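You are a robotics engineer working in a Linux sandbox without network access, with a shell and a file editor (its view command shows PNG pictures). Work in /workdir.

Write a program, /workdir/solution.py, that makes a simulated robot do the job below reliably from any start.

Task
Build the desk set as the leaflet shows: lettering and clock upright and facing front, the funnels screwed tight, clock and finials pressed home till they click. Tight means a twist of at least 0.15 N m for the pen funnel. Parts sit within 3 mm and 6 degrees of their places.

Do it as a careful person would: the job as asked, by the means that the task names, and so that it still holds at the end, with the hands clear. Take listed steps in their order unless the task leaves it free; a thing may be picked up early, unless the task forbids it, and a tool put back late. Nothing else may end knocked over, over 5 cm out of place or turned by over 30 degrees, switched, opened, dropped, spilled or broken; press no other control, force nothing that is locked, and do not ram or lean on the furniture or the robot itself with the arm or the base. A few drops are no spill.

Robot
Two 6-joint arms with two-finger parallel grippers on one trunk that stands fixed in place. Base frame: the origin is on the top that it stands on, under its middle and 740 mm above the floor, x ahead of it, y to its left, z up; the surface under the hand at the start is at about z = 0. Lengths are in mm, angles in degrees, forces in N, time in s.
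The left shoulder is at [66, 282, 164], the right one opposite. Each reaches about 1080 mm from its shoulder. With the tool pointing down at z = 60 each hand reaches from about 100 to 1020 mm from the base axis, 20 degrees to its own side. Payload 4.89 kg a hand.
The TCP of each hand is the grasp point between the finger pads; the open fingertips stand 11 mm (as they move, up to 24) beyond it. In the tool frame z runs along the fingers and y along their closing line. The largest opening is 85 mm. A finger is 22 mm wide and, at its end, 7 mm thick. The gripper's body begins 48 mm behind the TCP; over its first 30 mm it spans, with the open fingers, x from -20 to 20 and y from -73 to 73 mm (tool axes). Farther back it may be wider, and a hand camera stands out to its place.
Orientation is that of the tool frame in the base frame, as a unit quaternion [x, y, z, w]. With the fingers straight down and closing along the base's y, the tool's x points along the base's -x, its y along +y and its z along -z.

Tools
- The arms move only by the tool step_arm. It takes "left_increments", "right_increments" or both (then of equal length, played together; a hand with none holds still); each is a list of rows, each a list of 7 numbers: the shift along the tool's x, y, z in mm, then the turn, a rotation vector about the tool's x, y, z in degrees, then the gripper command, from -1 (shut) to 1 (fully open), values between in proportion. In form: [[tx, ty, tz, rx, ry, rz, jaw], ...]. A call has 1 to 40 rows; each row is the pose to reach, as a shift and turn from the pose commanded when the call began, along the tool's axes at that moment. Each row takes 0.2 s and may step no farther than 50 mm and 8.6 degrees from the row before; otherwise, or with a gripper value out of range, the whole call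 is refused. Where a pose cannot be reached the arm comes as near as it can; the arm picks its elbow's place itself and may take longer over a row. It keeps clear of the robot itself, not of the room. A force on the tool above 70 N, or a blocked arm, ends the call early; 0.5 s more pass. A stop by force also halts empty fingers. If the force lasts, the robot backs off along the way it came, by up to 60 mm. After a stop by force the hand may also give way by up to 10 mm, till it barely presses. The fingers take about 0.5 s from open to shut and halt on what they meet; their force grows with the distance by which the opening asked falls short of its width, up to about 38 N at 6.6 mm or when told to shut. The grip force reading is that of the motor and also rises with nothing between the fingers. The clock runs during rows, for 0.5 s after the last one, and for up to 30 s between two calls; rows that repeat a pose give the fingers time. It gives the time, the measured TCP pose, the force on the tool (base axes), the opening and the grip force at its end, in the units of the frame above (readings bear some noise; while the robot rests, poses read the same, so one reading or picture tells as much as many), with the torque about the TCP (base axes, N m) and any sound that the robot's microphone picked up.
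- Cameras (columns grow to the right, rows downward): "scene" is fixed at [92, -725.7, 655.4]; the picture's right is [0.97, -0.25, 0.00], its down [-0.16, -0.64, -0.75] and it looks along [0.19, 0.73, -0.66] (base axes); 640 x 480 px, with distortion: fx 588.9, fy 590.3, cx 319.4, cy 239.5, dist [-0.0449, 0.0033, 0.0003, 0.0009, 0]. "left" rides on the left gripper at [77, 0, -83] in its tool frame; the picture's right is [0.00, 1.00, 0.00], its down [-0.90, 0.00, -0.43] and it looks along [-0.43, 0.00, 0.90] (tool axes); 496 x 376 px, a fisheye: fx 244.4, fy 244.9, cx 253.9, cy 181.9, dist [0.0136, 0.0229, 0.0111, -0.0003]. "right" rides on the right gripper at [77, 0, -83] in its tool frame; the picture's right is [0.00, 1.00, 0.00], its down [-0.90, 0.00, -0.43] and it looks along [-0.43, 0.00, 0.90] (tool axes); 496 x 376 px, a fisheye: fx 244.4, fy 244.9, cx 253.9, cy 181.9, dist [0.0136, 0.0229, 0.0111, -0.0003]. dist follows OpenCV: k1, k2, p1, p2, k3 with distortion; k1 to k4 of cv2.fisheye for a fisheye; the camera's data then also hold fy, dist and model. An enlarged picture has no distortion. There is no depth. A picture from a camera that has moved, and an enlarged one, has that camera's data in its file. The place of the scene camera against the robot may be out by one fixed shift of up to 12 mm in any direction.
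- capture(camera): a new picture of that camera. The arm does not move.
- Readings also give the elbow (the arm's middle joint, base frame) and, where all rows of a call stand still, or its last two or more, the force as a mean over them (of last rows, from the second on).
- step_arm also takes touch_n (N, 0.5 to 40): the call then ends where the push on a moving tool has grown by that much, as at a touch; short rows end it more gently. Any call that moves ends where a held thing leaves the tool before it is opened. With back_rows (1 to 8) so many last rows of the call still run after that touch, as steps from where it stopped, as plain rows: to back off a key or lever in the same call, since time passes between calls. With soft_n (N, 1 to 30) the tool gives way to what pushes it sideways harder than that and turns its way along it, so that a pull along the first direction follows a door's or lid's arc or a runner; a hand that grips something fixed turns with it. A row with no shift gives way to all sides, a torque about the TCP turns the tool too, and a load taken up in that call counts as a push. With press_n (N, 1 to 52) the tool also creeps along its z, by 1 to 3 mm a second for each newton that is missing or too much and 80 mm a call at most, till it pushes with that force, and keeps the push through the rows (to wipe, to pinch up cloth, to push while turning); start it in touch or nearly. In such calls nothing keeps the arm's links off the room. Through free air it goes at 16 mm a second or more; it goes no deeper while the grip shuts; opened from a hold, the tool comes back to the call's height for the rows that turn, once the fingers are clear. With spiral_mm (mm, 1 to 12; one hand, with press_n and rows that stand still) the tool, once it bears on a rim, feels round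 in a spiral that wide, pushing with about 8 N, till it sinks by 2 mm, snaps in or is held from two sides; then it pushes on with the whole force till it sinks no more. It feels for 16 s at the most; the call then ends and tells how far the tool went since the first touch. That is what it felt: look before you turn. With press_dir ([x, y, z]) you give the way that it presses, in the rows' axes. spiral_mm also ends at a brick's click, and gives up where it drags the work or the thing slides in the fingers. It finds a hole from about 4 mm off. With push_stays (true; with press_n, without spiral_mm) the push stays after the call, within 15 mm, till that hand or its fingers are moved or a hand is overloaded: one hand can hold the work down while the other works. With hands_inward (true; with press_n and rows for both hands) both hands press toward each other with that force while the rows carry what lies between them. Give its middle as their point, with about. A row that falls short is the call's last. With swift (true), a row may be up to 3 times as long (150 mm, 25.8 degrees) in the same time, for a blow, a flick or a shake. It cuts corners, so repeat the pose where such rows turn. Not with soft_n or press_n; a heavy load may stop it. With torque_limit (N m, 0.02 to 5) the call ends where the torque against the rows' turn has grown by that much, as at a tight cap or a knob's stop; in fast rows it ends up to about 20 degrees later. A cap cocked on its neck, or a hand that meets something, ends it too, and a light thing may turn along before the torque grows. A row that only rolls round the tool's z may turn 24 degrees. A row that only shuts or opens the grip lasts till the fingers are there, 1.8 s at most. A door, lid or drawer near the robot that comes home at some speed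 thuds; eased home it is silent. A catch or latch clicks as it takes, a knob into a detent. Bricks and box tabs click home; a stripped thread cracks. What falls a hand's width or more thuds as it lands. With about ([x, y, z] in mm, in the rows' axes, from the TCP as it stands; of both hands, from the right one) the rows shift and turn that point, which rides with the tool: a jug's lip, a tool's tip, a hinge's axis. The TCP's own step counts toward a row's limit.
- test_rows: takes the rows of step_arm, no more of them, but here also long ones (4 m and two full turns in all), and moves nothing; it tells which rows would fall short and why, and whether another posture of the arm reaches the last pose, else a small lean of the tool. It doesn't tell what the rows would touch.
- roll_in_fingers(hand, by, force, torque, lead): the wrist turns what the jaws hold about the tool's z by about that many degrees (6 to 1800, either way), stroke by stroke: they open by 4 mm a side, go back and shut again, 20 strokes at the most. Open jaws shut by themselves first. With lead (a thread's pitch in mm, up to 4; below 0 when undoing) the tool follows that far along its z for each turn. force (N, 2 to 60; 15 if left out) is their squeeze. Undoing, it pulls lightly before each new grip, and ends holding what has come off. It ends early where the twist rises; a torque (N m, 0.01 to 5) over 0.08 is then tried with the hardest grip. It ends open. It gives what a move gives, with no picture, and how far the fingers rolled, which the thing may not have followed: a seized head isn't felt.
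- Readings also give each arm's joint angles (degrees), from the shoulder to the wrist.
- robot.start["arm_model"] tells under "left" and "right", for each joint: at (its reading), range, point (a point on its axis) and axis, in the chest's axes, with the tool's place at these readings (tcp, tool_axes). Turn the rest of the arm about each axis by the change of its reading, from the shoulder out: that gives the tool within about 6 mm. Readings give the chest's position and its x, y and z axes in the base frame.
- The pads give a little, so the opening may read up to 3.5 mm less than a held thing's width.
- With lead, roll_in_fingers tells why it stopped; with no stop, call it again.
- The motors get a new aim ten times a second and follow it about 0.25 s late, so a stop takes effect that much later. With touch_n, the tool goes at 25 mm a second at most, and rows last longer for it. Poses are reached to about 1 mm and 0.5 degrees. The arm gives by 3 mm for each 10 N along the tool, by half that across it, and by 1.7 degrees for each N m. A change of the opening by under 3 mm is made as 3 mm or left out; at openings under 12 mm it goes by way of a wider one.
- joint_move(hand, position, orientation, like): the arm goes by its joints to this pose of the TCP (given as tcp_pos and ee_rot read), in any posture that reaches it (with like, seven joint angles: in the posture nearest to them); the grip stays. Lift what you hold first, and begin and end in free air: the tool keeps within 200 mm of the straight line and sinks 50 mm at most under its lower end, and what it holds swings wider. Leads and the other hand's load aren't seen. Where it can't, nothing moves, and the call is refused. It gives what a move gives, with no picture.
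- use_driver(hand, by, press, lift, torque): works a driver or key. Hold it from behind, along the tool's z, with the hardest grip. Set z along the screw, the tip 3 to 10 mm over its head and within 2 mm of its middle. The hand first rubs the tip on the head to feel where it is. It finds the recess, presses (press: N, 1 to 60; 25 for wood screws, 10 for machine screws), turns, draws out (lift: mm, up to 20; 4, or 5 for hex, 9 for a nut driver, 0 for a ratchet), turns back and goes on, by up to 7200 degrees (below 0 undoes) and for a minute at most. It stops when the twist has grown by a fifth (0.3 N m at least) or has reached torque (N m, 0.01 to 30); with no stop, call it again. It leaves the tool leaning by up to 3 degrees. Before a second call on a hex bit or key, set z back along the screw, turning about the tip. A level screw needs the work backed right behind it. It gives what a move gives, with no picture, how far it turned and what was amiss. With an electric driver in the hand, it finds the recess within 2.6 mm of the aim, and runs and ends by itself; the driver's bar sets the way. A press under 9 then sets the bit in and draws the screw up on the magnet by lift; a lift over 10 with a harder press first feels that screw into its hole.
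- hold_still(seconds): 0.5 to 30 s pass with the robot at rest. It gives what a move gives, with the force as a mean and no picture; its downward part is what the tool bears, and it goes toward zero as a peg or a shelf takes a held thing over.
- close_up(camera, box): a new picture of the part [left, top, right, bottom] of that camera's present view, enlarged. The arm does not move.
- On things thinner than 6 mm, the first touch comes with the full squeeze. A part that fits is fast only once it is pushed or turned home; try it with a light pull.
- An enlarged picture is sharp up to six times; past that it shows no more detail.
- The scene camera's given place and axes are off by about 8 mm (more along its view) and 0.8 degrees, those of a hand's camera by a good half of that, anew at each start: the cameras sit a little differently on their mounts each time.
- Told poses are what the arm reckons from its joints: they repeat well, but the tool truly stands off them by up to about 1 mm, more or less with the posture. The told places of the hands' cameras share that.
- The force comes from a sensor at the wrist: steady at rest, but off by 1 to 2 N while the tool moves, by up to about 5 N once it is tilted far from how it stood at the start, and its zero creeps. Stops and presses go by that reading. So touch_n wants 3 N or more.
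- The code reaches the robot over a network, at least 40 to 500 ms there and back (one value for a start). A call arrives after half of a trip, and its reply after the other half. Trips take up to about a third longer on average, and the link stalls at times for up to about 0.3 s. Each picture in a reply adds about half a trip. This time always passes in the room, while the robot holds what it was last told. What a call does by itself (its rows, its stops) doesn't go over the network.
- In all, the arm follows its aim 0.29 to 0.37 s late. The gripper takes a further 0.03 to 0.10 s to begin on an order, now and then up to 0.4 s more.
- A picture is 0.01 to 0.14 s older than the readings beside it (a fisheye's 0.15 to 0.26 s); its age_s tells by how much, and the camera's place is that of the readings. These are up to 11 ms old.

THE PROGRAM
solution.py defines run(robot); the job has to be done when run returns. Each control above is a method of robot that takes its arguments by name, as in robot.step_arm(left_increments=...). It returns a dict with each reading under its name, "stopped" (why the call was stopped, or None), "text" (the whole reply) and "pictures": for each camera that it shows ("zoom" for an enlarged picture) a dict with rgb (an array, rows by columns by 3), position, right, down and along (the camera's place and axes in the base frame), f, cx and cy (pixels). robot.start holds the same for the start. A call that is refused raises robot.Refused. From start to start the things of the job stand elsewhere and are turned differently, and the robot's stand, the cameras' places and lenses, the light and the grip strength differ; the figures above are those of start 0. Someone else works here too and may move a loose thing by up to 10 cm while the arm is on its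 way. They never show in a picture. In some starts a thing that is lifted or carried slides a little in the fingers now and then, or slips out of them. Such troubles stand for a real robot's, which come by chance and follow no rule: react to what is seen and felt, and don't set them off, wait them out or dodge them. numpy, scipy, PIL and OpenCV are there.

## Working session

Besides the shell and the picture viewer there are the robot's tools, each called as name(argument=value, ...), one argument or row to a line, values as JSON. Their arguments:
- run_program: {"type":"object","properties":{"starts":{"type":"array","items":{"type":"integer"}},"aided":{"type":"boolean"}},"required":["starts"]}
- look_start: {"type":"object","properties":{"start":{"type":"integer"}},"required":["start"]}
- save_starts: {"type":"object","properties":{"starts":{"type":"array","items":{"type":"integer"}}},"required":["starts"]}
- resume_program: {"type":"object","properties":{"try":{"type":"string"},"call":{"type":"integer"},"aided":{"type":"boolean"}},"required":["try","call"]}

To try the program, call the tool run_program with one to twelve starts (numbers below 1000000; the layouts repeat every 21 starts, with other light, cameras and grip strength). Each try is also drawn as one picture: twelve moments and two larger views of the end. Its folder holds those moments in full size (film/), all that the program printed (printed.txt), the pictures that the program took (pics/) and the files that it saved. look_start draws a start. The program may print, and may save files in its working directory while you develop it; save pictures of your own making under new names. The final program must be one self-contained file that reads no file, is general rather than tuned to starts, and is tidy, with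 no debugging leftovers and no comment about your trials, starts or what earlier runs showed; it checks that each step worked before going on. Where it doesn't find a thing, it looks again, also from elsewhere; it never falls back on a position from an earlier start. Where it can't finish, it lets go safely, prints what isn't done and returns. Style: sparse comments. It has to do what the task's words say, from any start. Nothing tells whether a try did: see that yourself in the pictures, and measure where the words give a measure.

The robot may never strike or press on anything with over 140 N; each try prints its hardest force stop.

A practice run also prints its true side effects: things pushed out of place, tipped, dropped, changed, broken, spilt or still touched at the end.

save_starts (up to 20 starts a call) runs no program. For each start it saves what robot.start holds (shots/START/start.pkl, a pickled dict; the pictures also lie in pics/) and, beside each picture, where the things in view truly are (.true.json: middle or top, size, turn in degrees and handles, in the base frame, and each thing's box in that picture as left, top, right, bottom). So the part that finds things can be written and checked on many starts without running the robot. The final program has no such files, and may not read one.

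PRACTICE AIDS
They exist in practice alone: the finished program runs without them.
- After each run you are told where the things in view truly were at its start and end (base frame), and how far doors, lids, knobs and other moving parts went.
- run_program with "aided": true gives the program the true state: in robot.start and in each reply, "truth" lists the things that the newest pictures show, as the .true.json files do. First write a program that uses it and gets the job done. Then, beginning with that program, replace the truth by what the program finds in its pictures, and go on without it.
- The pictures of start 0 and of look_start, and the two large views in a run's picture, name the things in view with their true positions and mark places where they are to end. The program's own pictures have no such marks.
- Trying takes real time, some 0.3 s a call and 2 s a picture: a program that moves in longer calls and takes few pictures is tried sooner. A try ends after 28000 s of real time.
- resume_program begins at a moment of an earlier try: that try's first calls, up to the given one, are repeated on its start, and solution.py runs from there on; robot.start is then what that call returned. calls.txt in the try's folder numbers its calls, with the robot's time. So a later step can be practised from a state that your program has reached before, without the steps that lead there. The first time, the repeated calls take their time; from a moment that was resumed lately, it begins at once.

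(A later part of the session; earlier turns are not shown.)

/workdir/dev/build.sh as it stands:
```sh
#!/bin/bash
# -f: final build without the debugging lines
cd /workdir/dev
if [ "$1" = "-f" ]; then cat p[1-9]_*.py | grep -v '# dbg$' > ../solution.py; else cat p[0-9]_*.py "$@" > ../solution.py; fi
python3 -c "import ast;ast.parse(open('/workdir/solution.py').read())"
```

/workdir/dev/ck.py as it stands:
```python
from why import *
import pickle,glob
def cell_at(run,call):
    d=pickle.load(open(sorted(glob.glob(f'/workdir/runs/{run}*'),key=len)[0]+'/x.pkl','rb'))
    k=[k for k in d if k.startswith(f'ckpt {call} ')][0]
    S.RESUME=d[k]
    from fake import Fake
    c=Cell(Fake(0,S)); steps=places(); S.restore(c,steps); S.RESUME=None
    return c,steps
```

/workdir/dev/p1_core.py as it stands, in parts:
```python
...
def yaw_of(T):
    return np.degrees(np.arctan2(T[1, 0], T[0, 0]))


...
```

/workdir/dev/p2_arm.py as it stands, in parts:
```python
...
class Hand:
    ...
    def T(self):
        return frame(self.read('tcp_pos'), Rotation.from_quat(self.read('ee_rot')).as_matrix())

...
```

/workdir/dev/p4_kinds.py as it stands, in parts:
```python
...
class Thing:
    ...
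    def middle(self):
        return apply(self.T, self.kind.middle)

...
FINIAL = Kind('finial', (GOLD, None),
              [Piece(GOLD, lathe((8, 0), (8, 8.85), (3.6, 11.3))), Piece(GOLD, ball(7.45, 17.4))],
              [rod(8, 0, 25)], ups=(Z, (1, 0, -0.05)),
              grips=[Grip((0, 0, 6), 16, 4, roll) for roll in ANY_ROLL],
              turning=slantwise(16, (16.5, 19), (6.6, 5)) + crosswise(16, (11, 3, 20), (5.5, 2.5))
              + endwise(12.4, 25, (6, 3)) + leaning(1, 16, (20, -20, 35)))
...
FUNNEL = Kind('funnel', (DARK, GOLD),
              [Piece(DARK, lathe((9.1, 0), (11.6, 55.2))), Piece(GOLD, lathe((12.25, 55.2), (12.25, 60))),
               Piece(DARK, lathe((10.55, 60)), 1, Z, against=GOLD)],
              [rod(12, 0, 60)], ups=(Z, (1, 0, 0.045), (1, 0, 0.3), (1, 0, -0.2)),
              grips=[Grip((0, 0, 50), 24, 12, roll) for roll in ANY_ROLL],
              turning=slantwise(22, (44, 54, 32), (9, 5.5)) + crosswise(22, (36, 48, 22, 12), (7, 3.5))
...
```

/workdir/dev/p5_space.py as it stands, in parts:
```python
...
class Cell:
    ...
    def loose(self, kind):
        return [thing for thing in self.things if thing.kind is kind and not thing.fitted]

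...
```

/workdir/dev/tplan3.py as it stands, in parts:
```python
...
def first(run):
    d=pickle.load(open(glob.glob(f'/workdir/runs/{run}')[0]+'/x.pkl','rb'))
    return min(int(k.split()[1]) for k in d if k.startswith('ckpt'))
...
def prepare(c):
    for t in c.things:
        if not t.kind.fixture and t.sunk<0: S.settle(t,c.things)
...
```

```bash
cd /workdir && cat dev/p4_sight.py dev/p4_tfind.py
```

```text
# ---------------------------------------------------------------- fitting outlines

HIDDEN, OWN = 255, 16


def sketch(view, camera, T, pieces, sunk):
    """The pieces' outlines in a view, in drawing order, as (piece, corners in the room, corners in the picture)."""
    eye, drawn = apply(inv(T), camera[:3, 3]), []
    for piece in sorted(pieces, key=lambda p: (p.layer, -np.linalg.norm(p.middle - eye))):
        if piece.face is not None and unit(eye - piece.middle) @ piece.face < 0.04:
            continue
        points = apply(T, piece.points)
        if points[:, 2].max() > sunk:
            points[:, 2] = np.maximum(points[:, 2], sunk)
            uv = np.clip(view.project(points, camera), -6000, 6000)
            hull = cv2.convexHull(np.float32(uv), returnPoints=False)[:, 0]
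            drawn.append((piece, points[hull], uv[hull]))
    return drawn


def paint(canvas, uv, value, origin=0):
    cv2.fillConvexPoly(canvas, np.int32(np.round((uv - origin) * 8)), int(value), cv2.LINE_8, 3)


def backdrop(view, thing, others):
    """The colours of other things behind this one, and where something stands before it."""
    behind = np.zeros(view.rgb.shape[:2], np.uint8)
    before = np.zeros_like(behind) if thing and thing.holder is view.hand else view.fingers.copy()
    eye = view.camera[:3, 3]
    depth = np.linalg.norm(thing.middle - eye) if thing and not thing.kind.fixture else np.inf
    for other in others:
        if other is not thing and not other.kind.fixture and view.shows(other.middle_in(view), -300):
            nearer = np.linalg.norm(other.middle_in(view) - eye) < depth
            for piece, _, uv in sketch(view, view.camera, other.pose_in(view), other.pieces, other.sunk):
                paint(*((before, uv, 1) if nearer else (behind, uv, piece.colour)))
    return behind, cv2.dilate(before, np.ones((5, 5), np.uint8))


def outline(view, camera, T, thing, scene):
    """Points on each piece's visible edges: in the room, in the picture, their normals, and if the colour ends there."""
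    drawn = sketch(view, camera, T, thing.pieces, thing.sunk)
    canvas, colours = scene[0].copy(), np.arange(256)
    for k, (piece, _, uv) in enumerate(drawn):
        paint(canvas, uv, OWN + k)
        colours[OWN + k] = piece.colour
    canvas[scene[1] > 0] = HIDDEN
    canvas = np.pad(canvas[4:-4, 4:-4], 4, constant_values=HIDDEN)
    found = []
    for k, (piece, points, uv) in enumerate(drawn):
        sides = np.roll(uv, -1, 0) - uv
        ends = np.r_[0, np.cumsum(np.linalg.norm(sides, axis=1))]
        if ends[-1] < 12:
            continue
        count = int(np.clip(ends[-1] / 6, 16, 240))
        along = (np.arange(count) + 0.5) * ends[-1] / count
        side = np.searchsorted(ends, along) - 1
        share = ((along - ends[side]) / np.diff(ends)[side])[:, None]
        P = points[side] + share * (np.roll(points, -1, 0) - points)[side]
        at, normal = view.project(P, camera), unit(sides[side][:, ::-1] * [1, -1])
        normal *= np.sign(dot(normal, at - uv.mean(0)))
        inner, outer = (canvas[tuple(np.clip(np.round(at + s * normal).astype(int), 0, len(canvas) - 1).T[::-1])]
                        for s in (-1.4, 1.8))
        border = colours[outer] != piece.colour
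        keep = (inner == OWN + k) & (outer < OWN + k) & (P[:, 2] > thing.sunk + 0.3)
        keep &= border | (piece.colour == PLAIN) | (piece.face is not None)
        if keep.any():
            found.append((piece, P[keep], at[keep], normal[keep], border[keep]))
    return found


def find_edges(view, piece, at, normal, border, reach):
    """For each point, the way in pixels to the edge along its normal, and how surely it is that edge."""
    half = int(np.ceil(reach)) + 4
    steps = np.arange(-half, half + 1.0)
    u, v = np.float32(at.T[:, :, None] + normal.T[:, :, None] * steps)
    colour = cv2.remap(view.balanced, u, v, cv2.INTER_LINEAR, borderMode=cv2.BORDER_REPLICATE)
    slope = np.linalg.norm(colour[:, 4:-2] - colour[:, 2:-4], axis=2)
    sure = ramp(slope, 0.015, 0.06)
    if piece.colour != PLAIN or piece.against:
        like = cv2.remap(view.mask(piece.against or piece.colour), u, v, cv2.INTER_LINEAR, borderMode=cv2.BORDER_REPLICATE)
        like = like / (-255 if piece.against else 255)
        drop = np.maximum(like[:, :-6] - like[:, 6:], like[:, 1:-5] - like[:, 5:-1])
        sure = sure * np.where(border[:, None] | bool(piece.against), np.clip(2 * drop + 0.1, 0.02, 1), 1)
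    score = np.sqrt(slope) * sure * np.exp(-0.7 * (steps[3:-3] / max(reach, 2)) ** 2)
    rows, best = np.arange(len(at)), np.clip(score.argmax(1), 1, score.shape[1] - 2)
    for _ in range(2):
        best = np.clip(best + np.argmax([slope[rows, best + d] for d in (-1, 0, 1)], 0) - 1, 1, score.shape[1] - 2)
    a, b, c = (slope[rows, best + d] for d in (-1, 0, 1))
    return steps[3 + best] + np.clip(0.5 * (c - a) / np.maximum(2 * b - a - c, 1e-6), -1, 1), sure[rows, best]


def fit(thing, views, spread, others=(), reaches=(5, 3, 1.5, 0.8, 0.6), axes=np.eye(3), loose=0.25):
    """The pose that lays the thing's edges on those in the views, and the share of edges that were found.

    spread tells how far the pose may be from the thing's present one (three shifts and three turns about the axes).
    loose is how far each view but the last may be off. In each view the outline may also be a little fat or lean.
    """
    T, centre = thing.T.copy(), thing.pivot
    scenes = [backdrop(v, thing, others) for v in views]
    both = np.kron(np.eye(2), axes)
    give = np.array([[loose, loose, 0.12]] * (len(views) - 1) + [[0.05, 0.05, 0.12]])
    prior = np.diag(np.r_[np.zeros(6), give.ravel() ** -2.0])
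    prior[:6, :6] = both @ np.diag(np.array(spread, float) ** -2) @ both.T
    slips, shares = np.zeros((len(views), 3)), []
    for reach in reaches:
        middle = apply(T, centre)
        H, shares = prior.copy(), []
        g = -prior @ np.r_[middle - apply(thing.T, centre), rotvec(T @ inv(thing.T)), slips.ravel()]
        for k, view in enumerate(views):
            across = np.linalg.svd(unit(middle - view.camera[:3, 3])[None])[2][1:]
            camera, scale = moved(view.camera, -slips[k, :2] @ across), view.scale(middle)
            rows = []
            for piece, P, at, normal, border in outline(view, camera, T, thing, scenes[k]):
                way, sure = find_edges(view, piece, at, normal, border, max(reach * scale, 2))
                m = np.c_[normal, -dot(normal, at - view.centre) / view.f] @ camera[:3, :3].T
                fat = np.full(len(P), 1.0 if piece.face is None else 0.0)
                error = way * apply(inv(camera), P)[:, 2] / view.f - fat * slips[k, 2]
                rows.append(np.c_[m, np.radians(np.cross(P - middle, m)), m @ across.T, fat, error, sure, 0 * fat + piece.trust])
            if not rows:
                continue
            rows = np.vstack(rows)
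            J, (error, sure, trust) = rows[:, :9], rows[:, 9:].T
            noise = 0.07 + 0.35 / scale
            weight = trust * sure / (1 + (error / max(0.45 * reach, 2 * noise)) ** 2) * min(1, 25 / len(rows)) / noise ** 2
            own = np.r_[0:6, 6 + 3 * k:9 + 3 * k]
            H[np.ix_(own, own)] += J.T @ (J * weight[:, None])
            g[own] += J.T @ (weight * error)
            shares.append(np.average((sure > 0.35) * (np.abs(error) < 0.2 + 1.3 / scale), weights=trust) * min(1, len(rows) / 12))
        step = np.linalg.solve(H, g)
        T = frame(middle + step[:3]) @ turn(step[3:6], 1) @ frame(-middle) @ T
        slips += step[6:].reshape(-1, 3)
    return T, float(np.mean(sorted(shares)[len(shares) // 3:])) if shares else 0.0


def stencil(view, thing, T, scene=None):
    """Weights that pick out the thing's main colour at this pose: their corner, the weights, and the colours drawn."""
    drawn = sketch(view, view.camera, T, thing.pieces, thing.sunk)
    corners = np.vstack([uv for _, _, uv in drawn])
    rim = int(np.clip(2.0 * view.scale(T[:3, 3]), 2, 8))
    low = np.clip(corners.min(0) - rim - 2, 0, len(view.rgb)).astype(int)
    high = np.clip(corners.max(0) + rim + 3, 0, len(view.rgb)).astype(int)
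    if np.prod(high - low) < 0.6 * np.prod(np.ptp(corners, axis=0)) + 20:
        return None
    window = np.s_[low[1]:high[1], low[0]:high[0]]
    canvas = np.zeros(high[::-1] - low[::-1], np.uint8) if scene is None else scene[0][window].copy()
    for piece, _, uv in drawn:
        paint(canvas, uv, OWN + piece.colour, low)
    key = thing.kind.colours[0]
    whole = np.count_nonzero(canvas == OWN + key)
    if scene is not None:
        canvas[scene[1][window] > 0] = HIDDEN
    inside = canvas == OWN + key
    if np.count_nonzero(inside) < max(0.4 * whole, 8):
        return None
    border = cv2.dilate(np.uint8(inside), np.ones((2 * rim + 1,) * 2, np.uint8)).astype(bool)
    border &= (canvas % OWN != key) & (canvas != HIDDEN) & (canvas != OWN + PLAIN)
    return window, np.float32(inside / inside.sum() - border / max(border.sum(), 1)) / 255, canvas


def cover(view, thing, T, scene=None):
    """How well the thing's colours at this pose fill their places in the view and end there; None if it is out of sight."""
    found = stencil(view, thing, T, scene)
    if found is None:
        return None
    window, weights, canvas = found
    key, second = thing.kind.colours
    score = float(np.sum(view.mask(key)[window] * weights))
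    if second and np.any(canvas == OWN + second):
        score *= 0.3 + 0.7 * ramp(view.mask(second)[window][canvas == OWN + second].mean(), 30, 170)
    return score


def sampled(layer, view, T, points):
    """A layer of the view at rows of points on a part."""
    return cv2.remap(layer, np.float32(view.project(apply(T, points))), None, cv2.INTER_LINEAR)


def mark_seen(kind, T, view):
    """How much the view speaks for (above zero) or against the part's mark being where this pose puts it."""
    light = np.log(0.1 + view.balanced[..., 1])
    if kind is PILLAR:
        inside, outside = sampled(light, view, T, [[(r, side * y, 52) for r in np.linspace(3.8, 6.2, 6) for side in (1, -1)]
                                                   for y in (0.85, 1.95)])
        return 3 * abs(np.mean(outside - inside))
    facing = ramp(-unit(apply(inv(T), view.camera[:3, 3]) - kind.middle)[1], 0.15, 0.35)
    if kind is CASE:
        spokes = [[r * heading(a) for r in np.linspace(16, 23, 15)] for a in ANY_ROLL]
        seen = np.median(np.ptp(sampled(light, view, T @ RECESS, spokes), axis=1)) / 0.22
    else:
        letters = [[(x, -1, z) for x in np.linspace(-30, 30, 90)] for z in np.linspace(14, 22, 8)]
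        seen = sampled(view.mask(GOLD), view, T, letters).mean() / 20
    return 1.5 * facing * min(seen - 1, 1)


def calibrate(hand, base, views):
    """Finds where the hand's camera truly sits from its views of the base's sockets; returns the base's pose."""
    corners = np.vstack([p.points for p in FRAMES[::2]])
    seen = []
    for view in views:
        marks = Thing(SOCKETS, base.T)
        marks.T = fit(marks, [view], (9, 9, 5, 0.3, 0.3, 2), reaches=(10, 8, 5, 3, 1.5))[0]
        T, share = fit(marks, [view], (5, 5, 5, 2, 2, 2), reaches=(1.5, 1, 0.6, 0.6))
        if share > 0.6:
            seen.append((view, view.project(apply(T, corners))))
    if len(seen) < 4:
        raise Trouble(f'the {hand.name} camera does not see the sockets well enough')
    spread = np.r_[50, 50, 0.7, 0.15, 0.15, 10, 4, 4, 4, 0.5, 0.5, 0.5, np.tile([0.15, 0.15, 0.15, 0.06, 0.06, 0.06], len(seen))]
    level = upright(base.T[:3, 3] * [1, 1, 0], yaw_of(base.T))

    def errors(x):
        points, lens = apply(level @ twist(x[:6]), corners), LENS @ twist(x[6:12])
        return np.concatenate([x / spread] + [(v.project(points, v.tool @ twist(off) @ lens) - uv).ravel() / 0.12
                                              for (v, uv), off in zip(seen, x[12:].reshape(-1, 6))])

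    x = least_squares(errors, np.zeros(len(spread)), max_nfev=12).x
    hand.lens = LENS @ twist(x[6:12])
    return level @ twist(x[:6])


# ---------------------------------------------------------------- finding things

CELL, MARGIN = 4.0, 50
PLAN = np.stack(np.meshgrid(np.arange(-56, 700, CELL), np.arange(-720, 720, CELL), [0.0], indexing='ij'), -1)[:, :, 0]
LEVEL = (8, 8, 1, 0.3, 0.3, 6)
WIDE = (14, 10, 7, 5, 3, 2, 1.5)


def from_above(views, layer, z):
    """The mean over all views of one of their layers, laid out on the plan at height z."""
    total, seen = np.zeros((2,) + PLAN.shape[:2], np.float32)
    for view in views:
        uv = np.float32(view.project(PLAN + z * Z))
        weight = cv2.remap(np.float32(view.fingers == 0), uv, None, cv2.INTER_NEAREST)
        total += weight * cv2.remap(np.float32(layer(view)), uv, None, cv2.INTER_LINEAR)
        seen += weight
    return total / np.maximum(seen, 1)


def oblongs(plan, half_x, half_y, count):
    """The places and turns at which the plan holds an oblong of this size, best first."""
    steps = np.arange(-36, 37) * CELL
    around = np.stack(np.meshgrid(steps, steps, [0.0], indexing='ij'), -1)[:, :, 0]
    scores = []
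    for yaw in range(0, 180, 5):
        out = (np.abs(apply(turn(Z, -yaw), around)[..., :2]) - (half_x, half_y)).max(-1)
        inside, border = out < 0, (out > 2) & (out < 16)
        scores.append(cv2.filter2D(plan, -1, np.float32(inside / inside.sum() - border / border.sum()), borderType=cv2.BORDER_CONSTANT))
    yaws, best, found = 5 * np.argmax(scores, 0), np.max(scores, 0) / 255, []
    for _ in range(count):
        at = np.unravel_index(best.argmax(), best.shape)
        found.append((float(best[at]), upright(PLAN[at], yaws[at])))
        best[(np.abs(apply(inv(found[-1][1]), PLAN)[..., :2]) < (half_x + 45, half_y + 45)).all(-1)] = -1
    return found


def best_views(views, point, count):
    def worth(view):
        return view.scale(point) * unit(view.camera[:3, 3] - point)[2] * (0.2 + view.shows(point, 60))

    return sorted([v for v in views if v.shows(point, 8)], key=worth)[-count:]


def agreement(thing, views, scenes=None):
    """The mean cover in the views that show the thing, without the worst third."""
    scores = [cover(v, thing, thing.T, scenes and scenes[v]) for v in best_views(views, thing.middle, 6)]
    scores = sorted(s for s in scores if s is not None)
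    return float(np.mean(scores[len(scores) // 3:])) * (1 if len(scores) > 1 or len(views) < 2 else 0.75) if scores else 0.0


def laid_on(thing, views, spread=LEVEL, reaches=WIDE, others=()):
    """Fits the thing to survey views; returns the share of its edges that were found."""
    chosen = best_views(views, thing.middle, 4)
    if not chosen:
        return 0.0
    thing.T, share = fit(thing, chosen, spread, others, reaches, loose=1.0)
    if thing.kind.fixture:
        thing.T = upright(thing.T[:3, 3] * [1, 1, 0], yaw_of(thing.T))
    return share


def find_base(views, known):
    """The base's pose; a base that is known already is not taken to have been turned round."""
    score, T = oblongs(from_above(views, lambda v: v.mask(GREEN), 18), 120, 58, 1)[0]
    if score < (0.15 if known else 0.3):
        return None
    ways = [Thing(BASE, T @ turn(Z, a)) for a in (0, 180)]
    if known:
        ways = [max(ways, key=lambda way: way.T[:3, 0] @ known.T[:3, 0]), Thing(BASE, known.T)]
    shares = [laid_on(base, views) for base in ways]
    marks = [fit(Thing(SOCKETS, b.T), best_views(views, b.middle, 4), LEVEL, reaches=(6, 4, 3, 2, 1), loose=3)[1] for b in ways]
    return ways[int(np.argmax(np.add(marks, shares)))].T


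def find_leaflet(views, base):
    plan = from_above(views, lambda v: v.mask(GREEN), 42)
    plan[(np.abs(apply(inv(base.T), PLAN)[..., :2]) < (150, 90)).all(-1)] = 0
    best = 0.35, None
    for _, T in oblongs(plan, 69, 17, 3):
        T = T @ turn(Z, 180 * (T[:3, 1] @ T[:3, 3] < 0))
        leaflet = Thing(LEAFLET, T @ frame(-LEAFLET.middle * [1, 1, 0]))
        best = max(best, (laid_on(leaflet, views) * min(1, 2 * agreement(leaflet, views)), leaflet), key=lambda b: b[0])
    return best[1]


def rack_load(rack, views):
    """The parts that stand in the rack's holes, each with its score."""
    homes = [(PILLAR, (x, -75, 22)) for x in (-28, 28)] + [(PEN, (x, 75, 6)) for x in (-28, 28)]
    load = [Thing(kind, rack.T @ frame(at), RACK_TOP, rack) for kind, at in homes]
    for thing in load:
        lean = 3 if thing.kind is PEN else 0.3
        laid_on(thing, views, (5, 5, 0.3, lean, lean, 0.3), WIDE[1:])
    return [(agreement(thing, views), thing) for thing in load]


def find_stands(views, known):
    """The rack with its load, the board and the neighbours' racks: all are slate blocks of much the same size."""
    def as_before(kind, T):
        return sum(t.T[:3, 0] @ T[:3, 0] for t in known if t.kind is kind and np.linalg.norm((t.T - T)[:3, 3]) < 115)

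    racks, boards, found = [], [], []
    for score, T in oblongs(from_above(views, lambda v: v.mask(SLATE), 24), 55, 100, 6):
        if score > 0.27 and np.linalg.norm(T[:3, 3]) > 90:
            rack, board = Thing(RACK, T), Thing(BOARD, T)
            laid_on(rack, views)
            boards.append((laid_on(board, views) * score + abs(as_before(BOARD, T)) / 2, T, board))
            for way in (Thing(RACK, rack.T @ turn(Z, a)) for a in (0, 180)):
                load = rack_load(way, views)
                parts = [Thing(SIGN, way.T @ shift(z=24), RACK_TOP, way)] + [thing for seen, thing in load if seen > 0.3]
                racks.append((np.mean([seen for seen, _ in load]) + as_before(RACK, way.T) / 2, T, way, *parts))
    for options in racks, boards:
        worth, T, *things = max(options, key=lambda option: option[0], default=(0, None))
        if worth > 0.3:
            found += things
            boards[:] = [option for option in boards if option[1] is not T]
    return found + [Thing(NEXT_DOOR, shift(*T[:2, 3]) @ np.diag([1, np.sign(T[1, 3]), 1, 1])) for _, T, _ in boards]


def support(things, point):
    """The height of what lies under a point, and the fixture that it belongs to."""
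    for thing in things:
        if thing.kind in (BASE, RACK, BOARD):
            T, half = thing.blocks()[0]
            if np.all(np.abs(apply(inv(T), point)[:2]) < half[:2] + 2):
                return 2 * half[2], thing
    return 0.0, None


def guesses_at(kind, view, uv, things):
    """Ways in which a thing of this kind may rest so that its middle shows at this pixel."""
    for level in (0.0, BOARD_TOP, TOP, RACK_TOP):
        for rest in kind.rests:
            middle = view.on_level(uv, level + apply(rest, kind.middle)[2])
            if any(support(things, middle + reach * heading(a))[0] == level for reach, a in ((0, 0), *zip([18] * 4, (0, 90, 180, 270)))):
                spun = kind.round and abs(rest[2, 2]) > 0.99
                for yaw in (0,) if spun else range(0, 180 if kind is CASE else 360, 20 if kind.radius < 30 else 12):
                    yield upright(np.r_[middle[:2], level], yaw) @ rest


def centred(view, like, thing, T, scene):
    """Slides the pose level to where it covers its colour best; returns the cover and the pose."""
    found = stencil(view, thing, T, scene)
    if found is None:
        return 0.0, T
    middle = apply(T, thing.kind.middle)
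    reach = int(min(min(thing.kind.radius, 20) * 0.6 * view.scale(middle), MARGIN))
    window = tuple(slice(side.start + MARGIN - reach, side.stop + MARGIN + reach) for side in found[0])
    _, score, _, best = cv2.minMaxLoc(cv2.matchTemplate(like[window], found[1], cv2.TM_CCORR))
    return score, moved(T, view.on_level(view.project(middle) + best - reach, middle[2]) - middle)


def barred(things, point):
    """Whether no part of the set can be at this point."""
    blocks = [b for t in things if t.kind in (LEAFLET, NEXT_DOOR) for b in t.blocks()] + TRUNK
    inside = np.all((point > PLAN[0, 0] - 10)[:2] & (point < PLAN[-1, -1])[:2])
    behind = any(abs(x) < 235 and y > -98 for x, y, _ in (apply(inv(t.T), point) for t in things if t.kind is LEAFLET))
    return behind or not inside or block_gap(blocks, np.r_[point, 0.0][None]) < 2


def candidates(kind, views, things):
    """Things of this kind that the views may show besides the known ones, each with its score."""
    sockets = [Thing(SOCKETS, t.T) for t in things if t.kind is BASE]
    scenes = {view: backdrop(view, None, things + sockets) for view in views}
    likes = {view: view.mask(kind.colours[0]) * (scenes[view][1] == 0) for view in views}
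    size = np.prod(np.sort(kind.high - kind.low)[1:])
    patches = []
    for view in views:
        like = cv2.morphologyEx(np.uint8(likes[view] > 110), cv2.MORPH_CLOSE, np.ones((3, 3)))
        _, _, stats, centres = cv2.connectedComponentsWithStats(like)
        for (*_, area), uv in zip(stats[1:], centres[1:]):
            point, steep = view.on_level(uv, 15), -view.rays(uv)[2]
            if steep > 0.5 and 0.08 < area / view.scale(point) ** 2 / size < 3 and not barred(things, point):
                patches.append((steep * view.scale(point) * (0.3 + view.shows(point, 30)), view, uv))
    found, probe = [], Thing(kind, np.eye(4))
    for _, view, uv in sorted(patches, key=lambda p: -p[0]):
        if sum(np.linalg.norm(view.project(t.middle) - uv) < 0.4 * kind.radius * view.scale(t.middle) for _, t in found) > 2:
            continue
        like = np.pad(np.float32(likes[view]), MARGIN)
        tried = sorted((centred(view, like, probe, T, scenes[view]) for T in guesses_at(kind, view, uv, things)), key=lambda g: -g[0])
        scored = [(agreement(t, views, scenes), t) for t in (Thing(kind, T) for score, T in tried[:8] if score > 0.3)]
        for score, thing in sorted(scored, key=lambda s: -s[0])[:2]:
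            if score > 0.2:
                flat = np.abs(thing.T[2, :3]).max() > 0.9999
                share = laid_on(thing, views, (4, 4, 1, 1, 1, 10) if flat else (4, 4, 3, 8, 8, 10), (4, 3, 2, 1.5, 1), things)
                found.append((agreement(thing, views, scenes) * (0.5 + 0.5 * share), thing))
    return found


def doubts(thing, mirages):
    """How often a closer look has not found such a thing there."""
    return sum(old.kind is thing.kind and np.linalg.norm(old.middle - thing.middle) < 15 for old in mirages)


def find_parts(wanted, views, things, mirages):
    """Finds as many of the wanted kinds (a list, with repeats) as the views show; finds that proved false rank last."""
    wanted, found = list(wanted), []
    scored = [c for kind in dict.fromkeys(wanted) for c in candidates(kind, views, things)]
    for score, thing in sorted(scored, key=lambda c: doubts(c[1], mirages) - c[0]):
        taken = block_gap([b for t in found for b in t.blocks()], np.r_[thing.middle, 0.0][None]) < 3
        if score > 0.3 + 0.15 * doubts(thing, mirages) and thing.kind in wanted and not taken and not barred(things, thing.middle):
            thing.seat = support(things, thing.middle)[1]
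            wanted.remove(thing.kind)
            found.append(thing)
    return found


def settle(thing, things):
    """Sets a pose that is nearly a plain rest exactly so; of a lying round thing it turns the x axis upward."""
    kind, middle = thing.kind, thing.middle
    R = thing.T[:3, :3]
    if kind.round and abs(R[2, 2]) < 0.95:
        y = unit(np.cross(R[:, 2], Z))
        R = np.c_[np.cross(y, R[:, 2]), y, R[:, 2]]
    thing.T = frame(middle - R @ kind.middle, R)
    level = support(things, middle)[0]
    for rest, twin in itertools.product(kind.rests[:3 if kind is CASE else 2 - (kind is ROSETTE)], kind.twins):
        up = R @ (rest @ twin)[2, :3]
        height = level + apply(rest, kind.middle)[2]
        if angle_between(up, Z) < 5 and abs(middle[2] - height) < 2.5:
            R = turn(unit(np.cross(up, Z)), angle_between(up, Z))[:3, :3] @ R
            thing.T = frame(np.r_[middle[:2], height] - R @ kind.middle, R)
            return True
    return False


def orient_board(things):
    """The board's short pegs are at the finials' end."""
    for board in [t for t in things if t.kind is BOARD]:
        ends = [apply(inv(board.T), t.middle)[1] * (1 if t.kind is FUNNEL else -1) for t in things
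                if t.kind in (FINIAL, FUNNEL) and support(things, t.middle)[1] is board]
        board.T = board.T @ turn(Z, 180 * (sum(ends) < 0))
```

```bash
cd /workdir && cat > /tmp/w1.py <<'E'
from tplan3 import *
for r,kind in (('027_start1',FINIAL),('029_start12',FUNNEL),('029_start5',FINIAL)):
    c,steps=cell_at(r+'/../'+r,first(r)); prepare(c)
    print(r)
    for t in c.loose(kind):
        print(t.middle.round(1), t.T[:3,2].round(2), [ (u.kind.name,u.middle.round().tolist()) for u in c.things if u is not t and np.linalg.norm(u.middle-t.middle)<110], c.base.T[:3,3].round(), round(yaw_of(c.base.T)))
E
./py /tmp/w1.py; grep -n -i "finial" runs/027_start1/printed.txt | head -20; grep -n -A3 "examined finial" runs/027_start1/printed.txt | head -30
```

```text
027_start1
[ 209.  -263.3   14.9] [-1.    0.07  0.02] [('board', [293.0, -228.0, 6.0]), ('finial', [222.0, -209.0, 24.0])] [274. -20.   0.] -90
[ 221.8 -209.    24.4] [0. 0. 1.] [('board', [293.0, -228.0, 6.0]), ('finial', [209.0, -263.0, 15.0])] [274. -20.   0.] -90
029_start12
[ 334.6 -312.4   42. ] [0. 0. 1.] [('board', [263.0, -283.0, 6.0]), ('rosette', [259.0, -238.0, 17.0]), ('clock', [371.0, -395.0, 9.0]), ('funnel', [339.0, -241.0, 15.0])] [291. -61.   1.] 95
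[ 338.6 -240.7   14.8] [-0.84 -0.55 -0.01] [('board', [263.0, -283.0, 6.0]), ('rosette', [259.0, -238.0, 17.0]), ('funnel', [335.0, -312.0, 42.0])] [291. -61.   1.] 95
029_start5
[ 169.  -329.1   24.4] [0. 0. 1.] [('board', [243.0, -332.0, 6.0]), ('finial', [170.0, -385.0, 20.0])] [215. -80.   0.] -91
[ 170.3 -385.1   19.8] [-0.27  0.96 -0.05] [('board', [243.0, -332.0, 6.0]), ('finial', [169.0, -329.0, 24.0])] [215. -80.   0.] -91
3:  93 found [('base', 274, -20, 20), ('rack', 287, 221, 18), ('sign', 287, 221, 41), ('pillar', 218, 261, 51), ('pillar', 209, 206, 51), ('pen', 365, 233, 81), ('pen', 358, 180, 81), ('board', 293, -228, 6), ("neighbour's work", 316, -476, 18), ('leaflet', 517, -192, 42), ('clock case', 424, -20, 9), ('rosette', 448, -301, 3), ('rosette', 359, -373, 4), ('finial', 209, -263, 15), ('finial', 222, -209, 23), ('funnel', 360, -192, 42), ('clock', 116, 3, 8), ('funnel', 357, -262, 22)] missing []
14: 166 found [('base', 274, -20, 20), ('rack', 287, 222, 18), ('sign', 287, 222, 41), ('pillar', 218, 261, 51), ('pillar', 209, 206, 51), ('pen', 366, 234, 81), ('pen', 358, 180, 81), ('board', 293, -227, 6), ("neighbour's work", 316, -476, 18), ("neighbour's work", 320, 664, 18), ('leaflet', 516, -191, 42), ('clock case', 386, 7, 10), ('rosette', 447, -300, 3), ('rosette', 359, -372, 4), ('finial', 221, -208, 22), ('finial', 208, -263, 15), ('funnel', 359, -191, 42), ('clock', 116, 3, 9), ('funnel', 356, -261, 22)] missing []
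153: 492 ckpt 259 finial
154: 511   examined finial left [0.98] [0.97 1.98 1.57]
156: 511 finial left cost 6 tilt 0 to place
160: 520 ckpt 272 held finial
171: 537   verify finial [-0.07  0.09  0.17  0.07  0.24  0.23] share 1.00
172: 537 ckpt 283 finial
173: 549   examined finial right [0.99, 1.0, 1.0, 1.0] [-1.03  3.41  5.28]
175: 564   examined finial left [0.98, 0.99, 0.99, 0.99] [ 1.48  0.62 -0.74]
177: 564 finial left cost 57 tilt 45 to [ 130. -108.    0.]
181: 580 ckpt 301 held finial
184: 593 ckpt 308 finial
185: 600   examined finial left [0.99] [-0.5  -0.73 -0.68]
187: 600 finial left cost 4 tilt 0 to place
191: 610 ckpt 318 held finial
202: 626   verify finial [-0.32 -0.03  0.16  0.01  0.09 -0.16] share 0.98
329:1120   verify finial [-0.43 -0.99 -1.26 -0.5   0.71 -0.02] share 0.75
330:1120   verify finial [-0.16  0.79 -1.15 -0.73 -0.18  0.07] share 0.83
154: 511   examined finial left [0.98] [0.97 1.98 1.57]
155- 511   at [ 222.15 -206.43   24.12] axis [ 0. -0.  1.] yaw -1.6 share 0.98 True
156- 511 finial left cost 6 tilt 0 to place
157- 513   pre-grasp [ 0.1  -0.14 -0.14  0.09  0.09 -0.59] share 0.99
--
173: 549   examined finial right [0.99, 1.0, 1.0, 1.0] [-1.03  3.41  5.28]
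174- 549   at [ 207.44 -259.13   19.94] axis [-1.    0.02 -0.05] yaw 178.6 share 0.99 True
175: 564   examined finial left [0.98, 0.99, 0.99, 0.99] [ 1.48  0.62 -0.74]
176- 564   at [ 208.77 -258.51   19.52] axis [-1.    0.02 -0.05] yaw 179.0 share 0.99 True
177- 564 finial left cost 57 tilt 45 to [ 130. -108.    0.]
178- 571   pre-grasp [-1.12 -0.4  -0.18 -0.01 -0.01 -0.  ] share 0.99
--
185: 600   examined finial left [0.99] [-0.5  -0.73 -0.68]
186- 600   at [ 129.38 -108.36   12.16] axis [ 0. -0.  1.] yaw -83.8 share 1.00 True
187- 600 finial left cost 4 tilt 0 to place
188- 601   pre-grasp [-0.13  0.11 -0.12 -0.07  0.18 -1.02] share 1.00
```

```bash
cd /workdir && dev/build.sh
```

```text
(no output)
```

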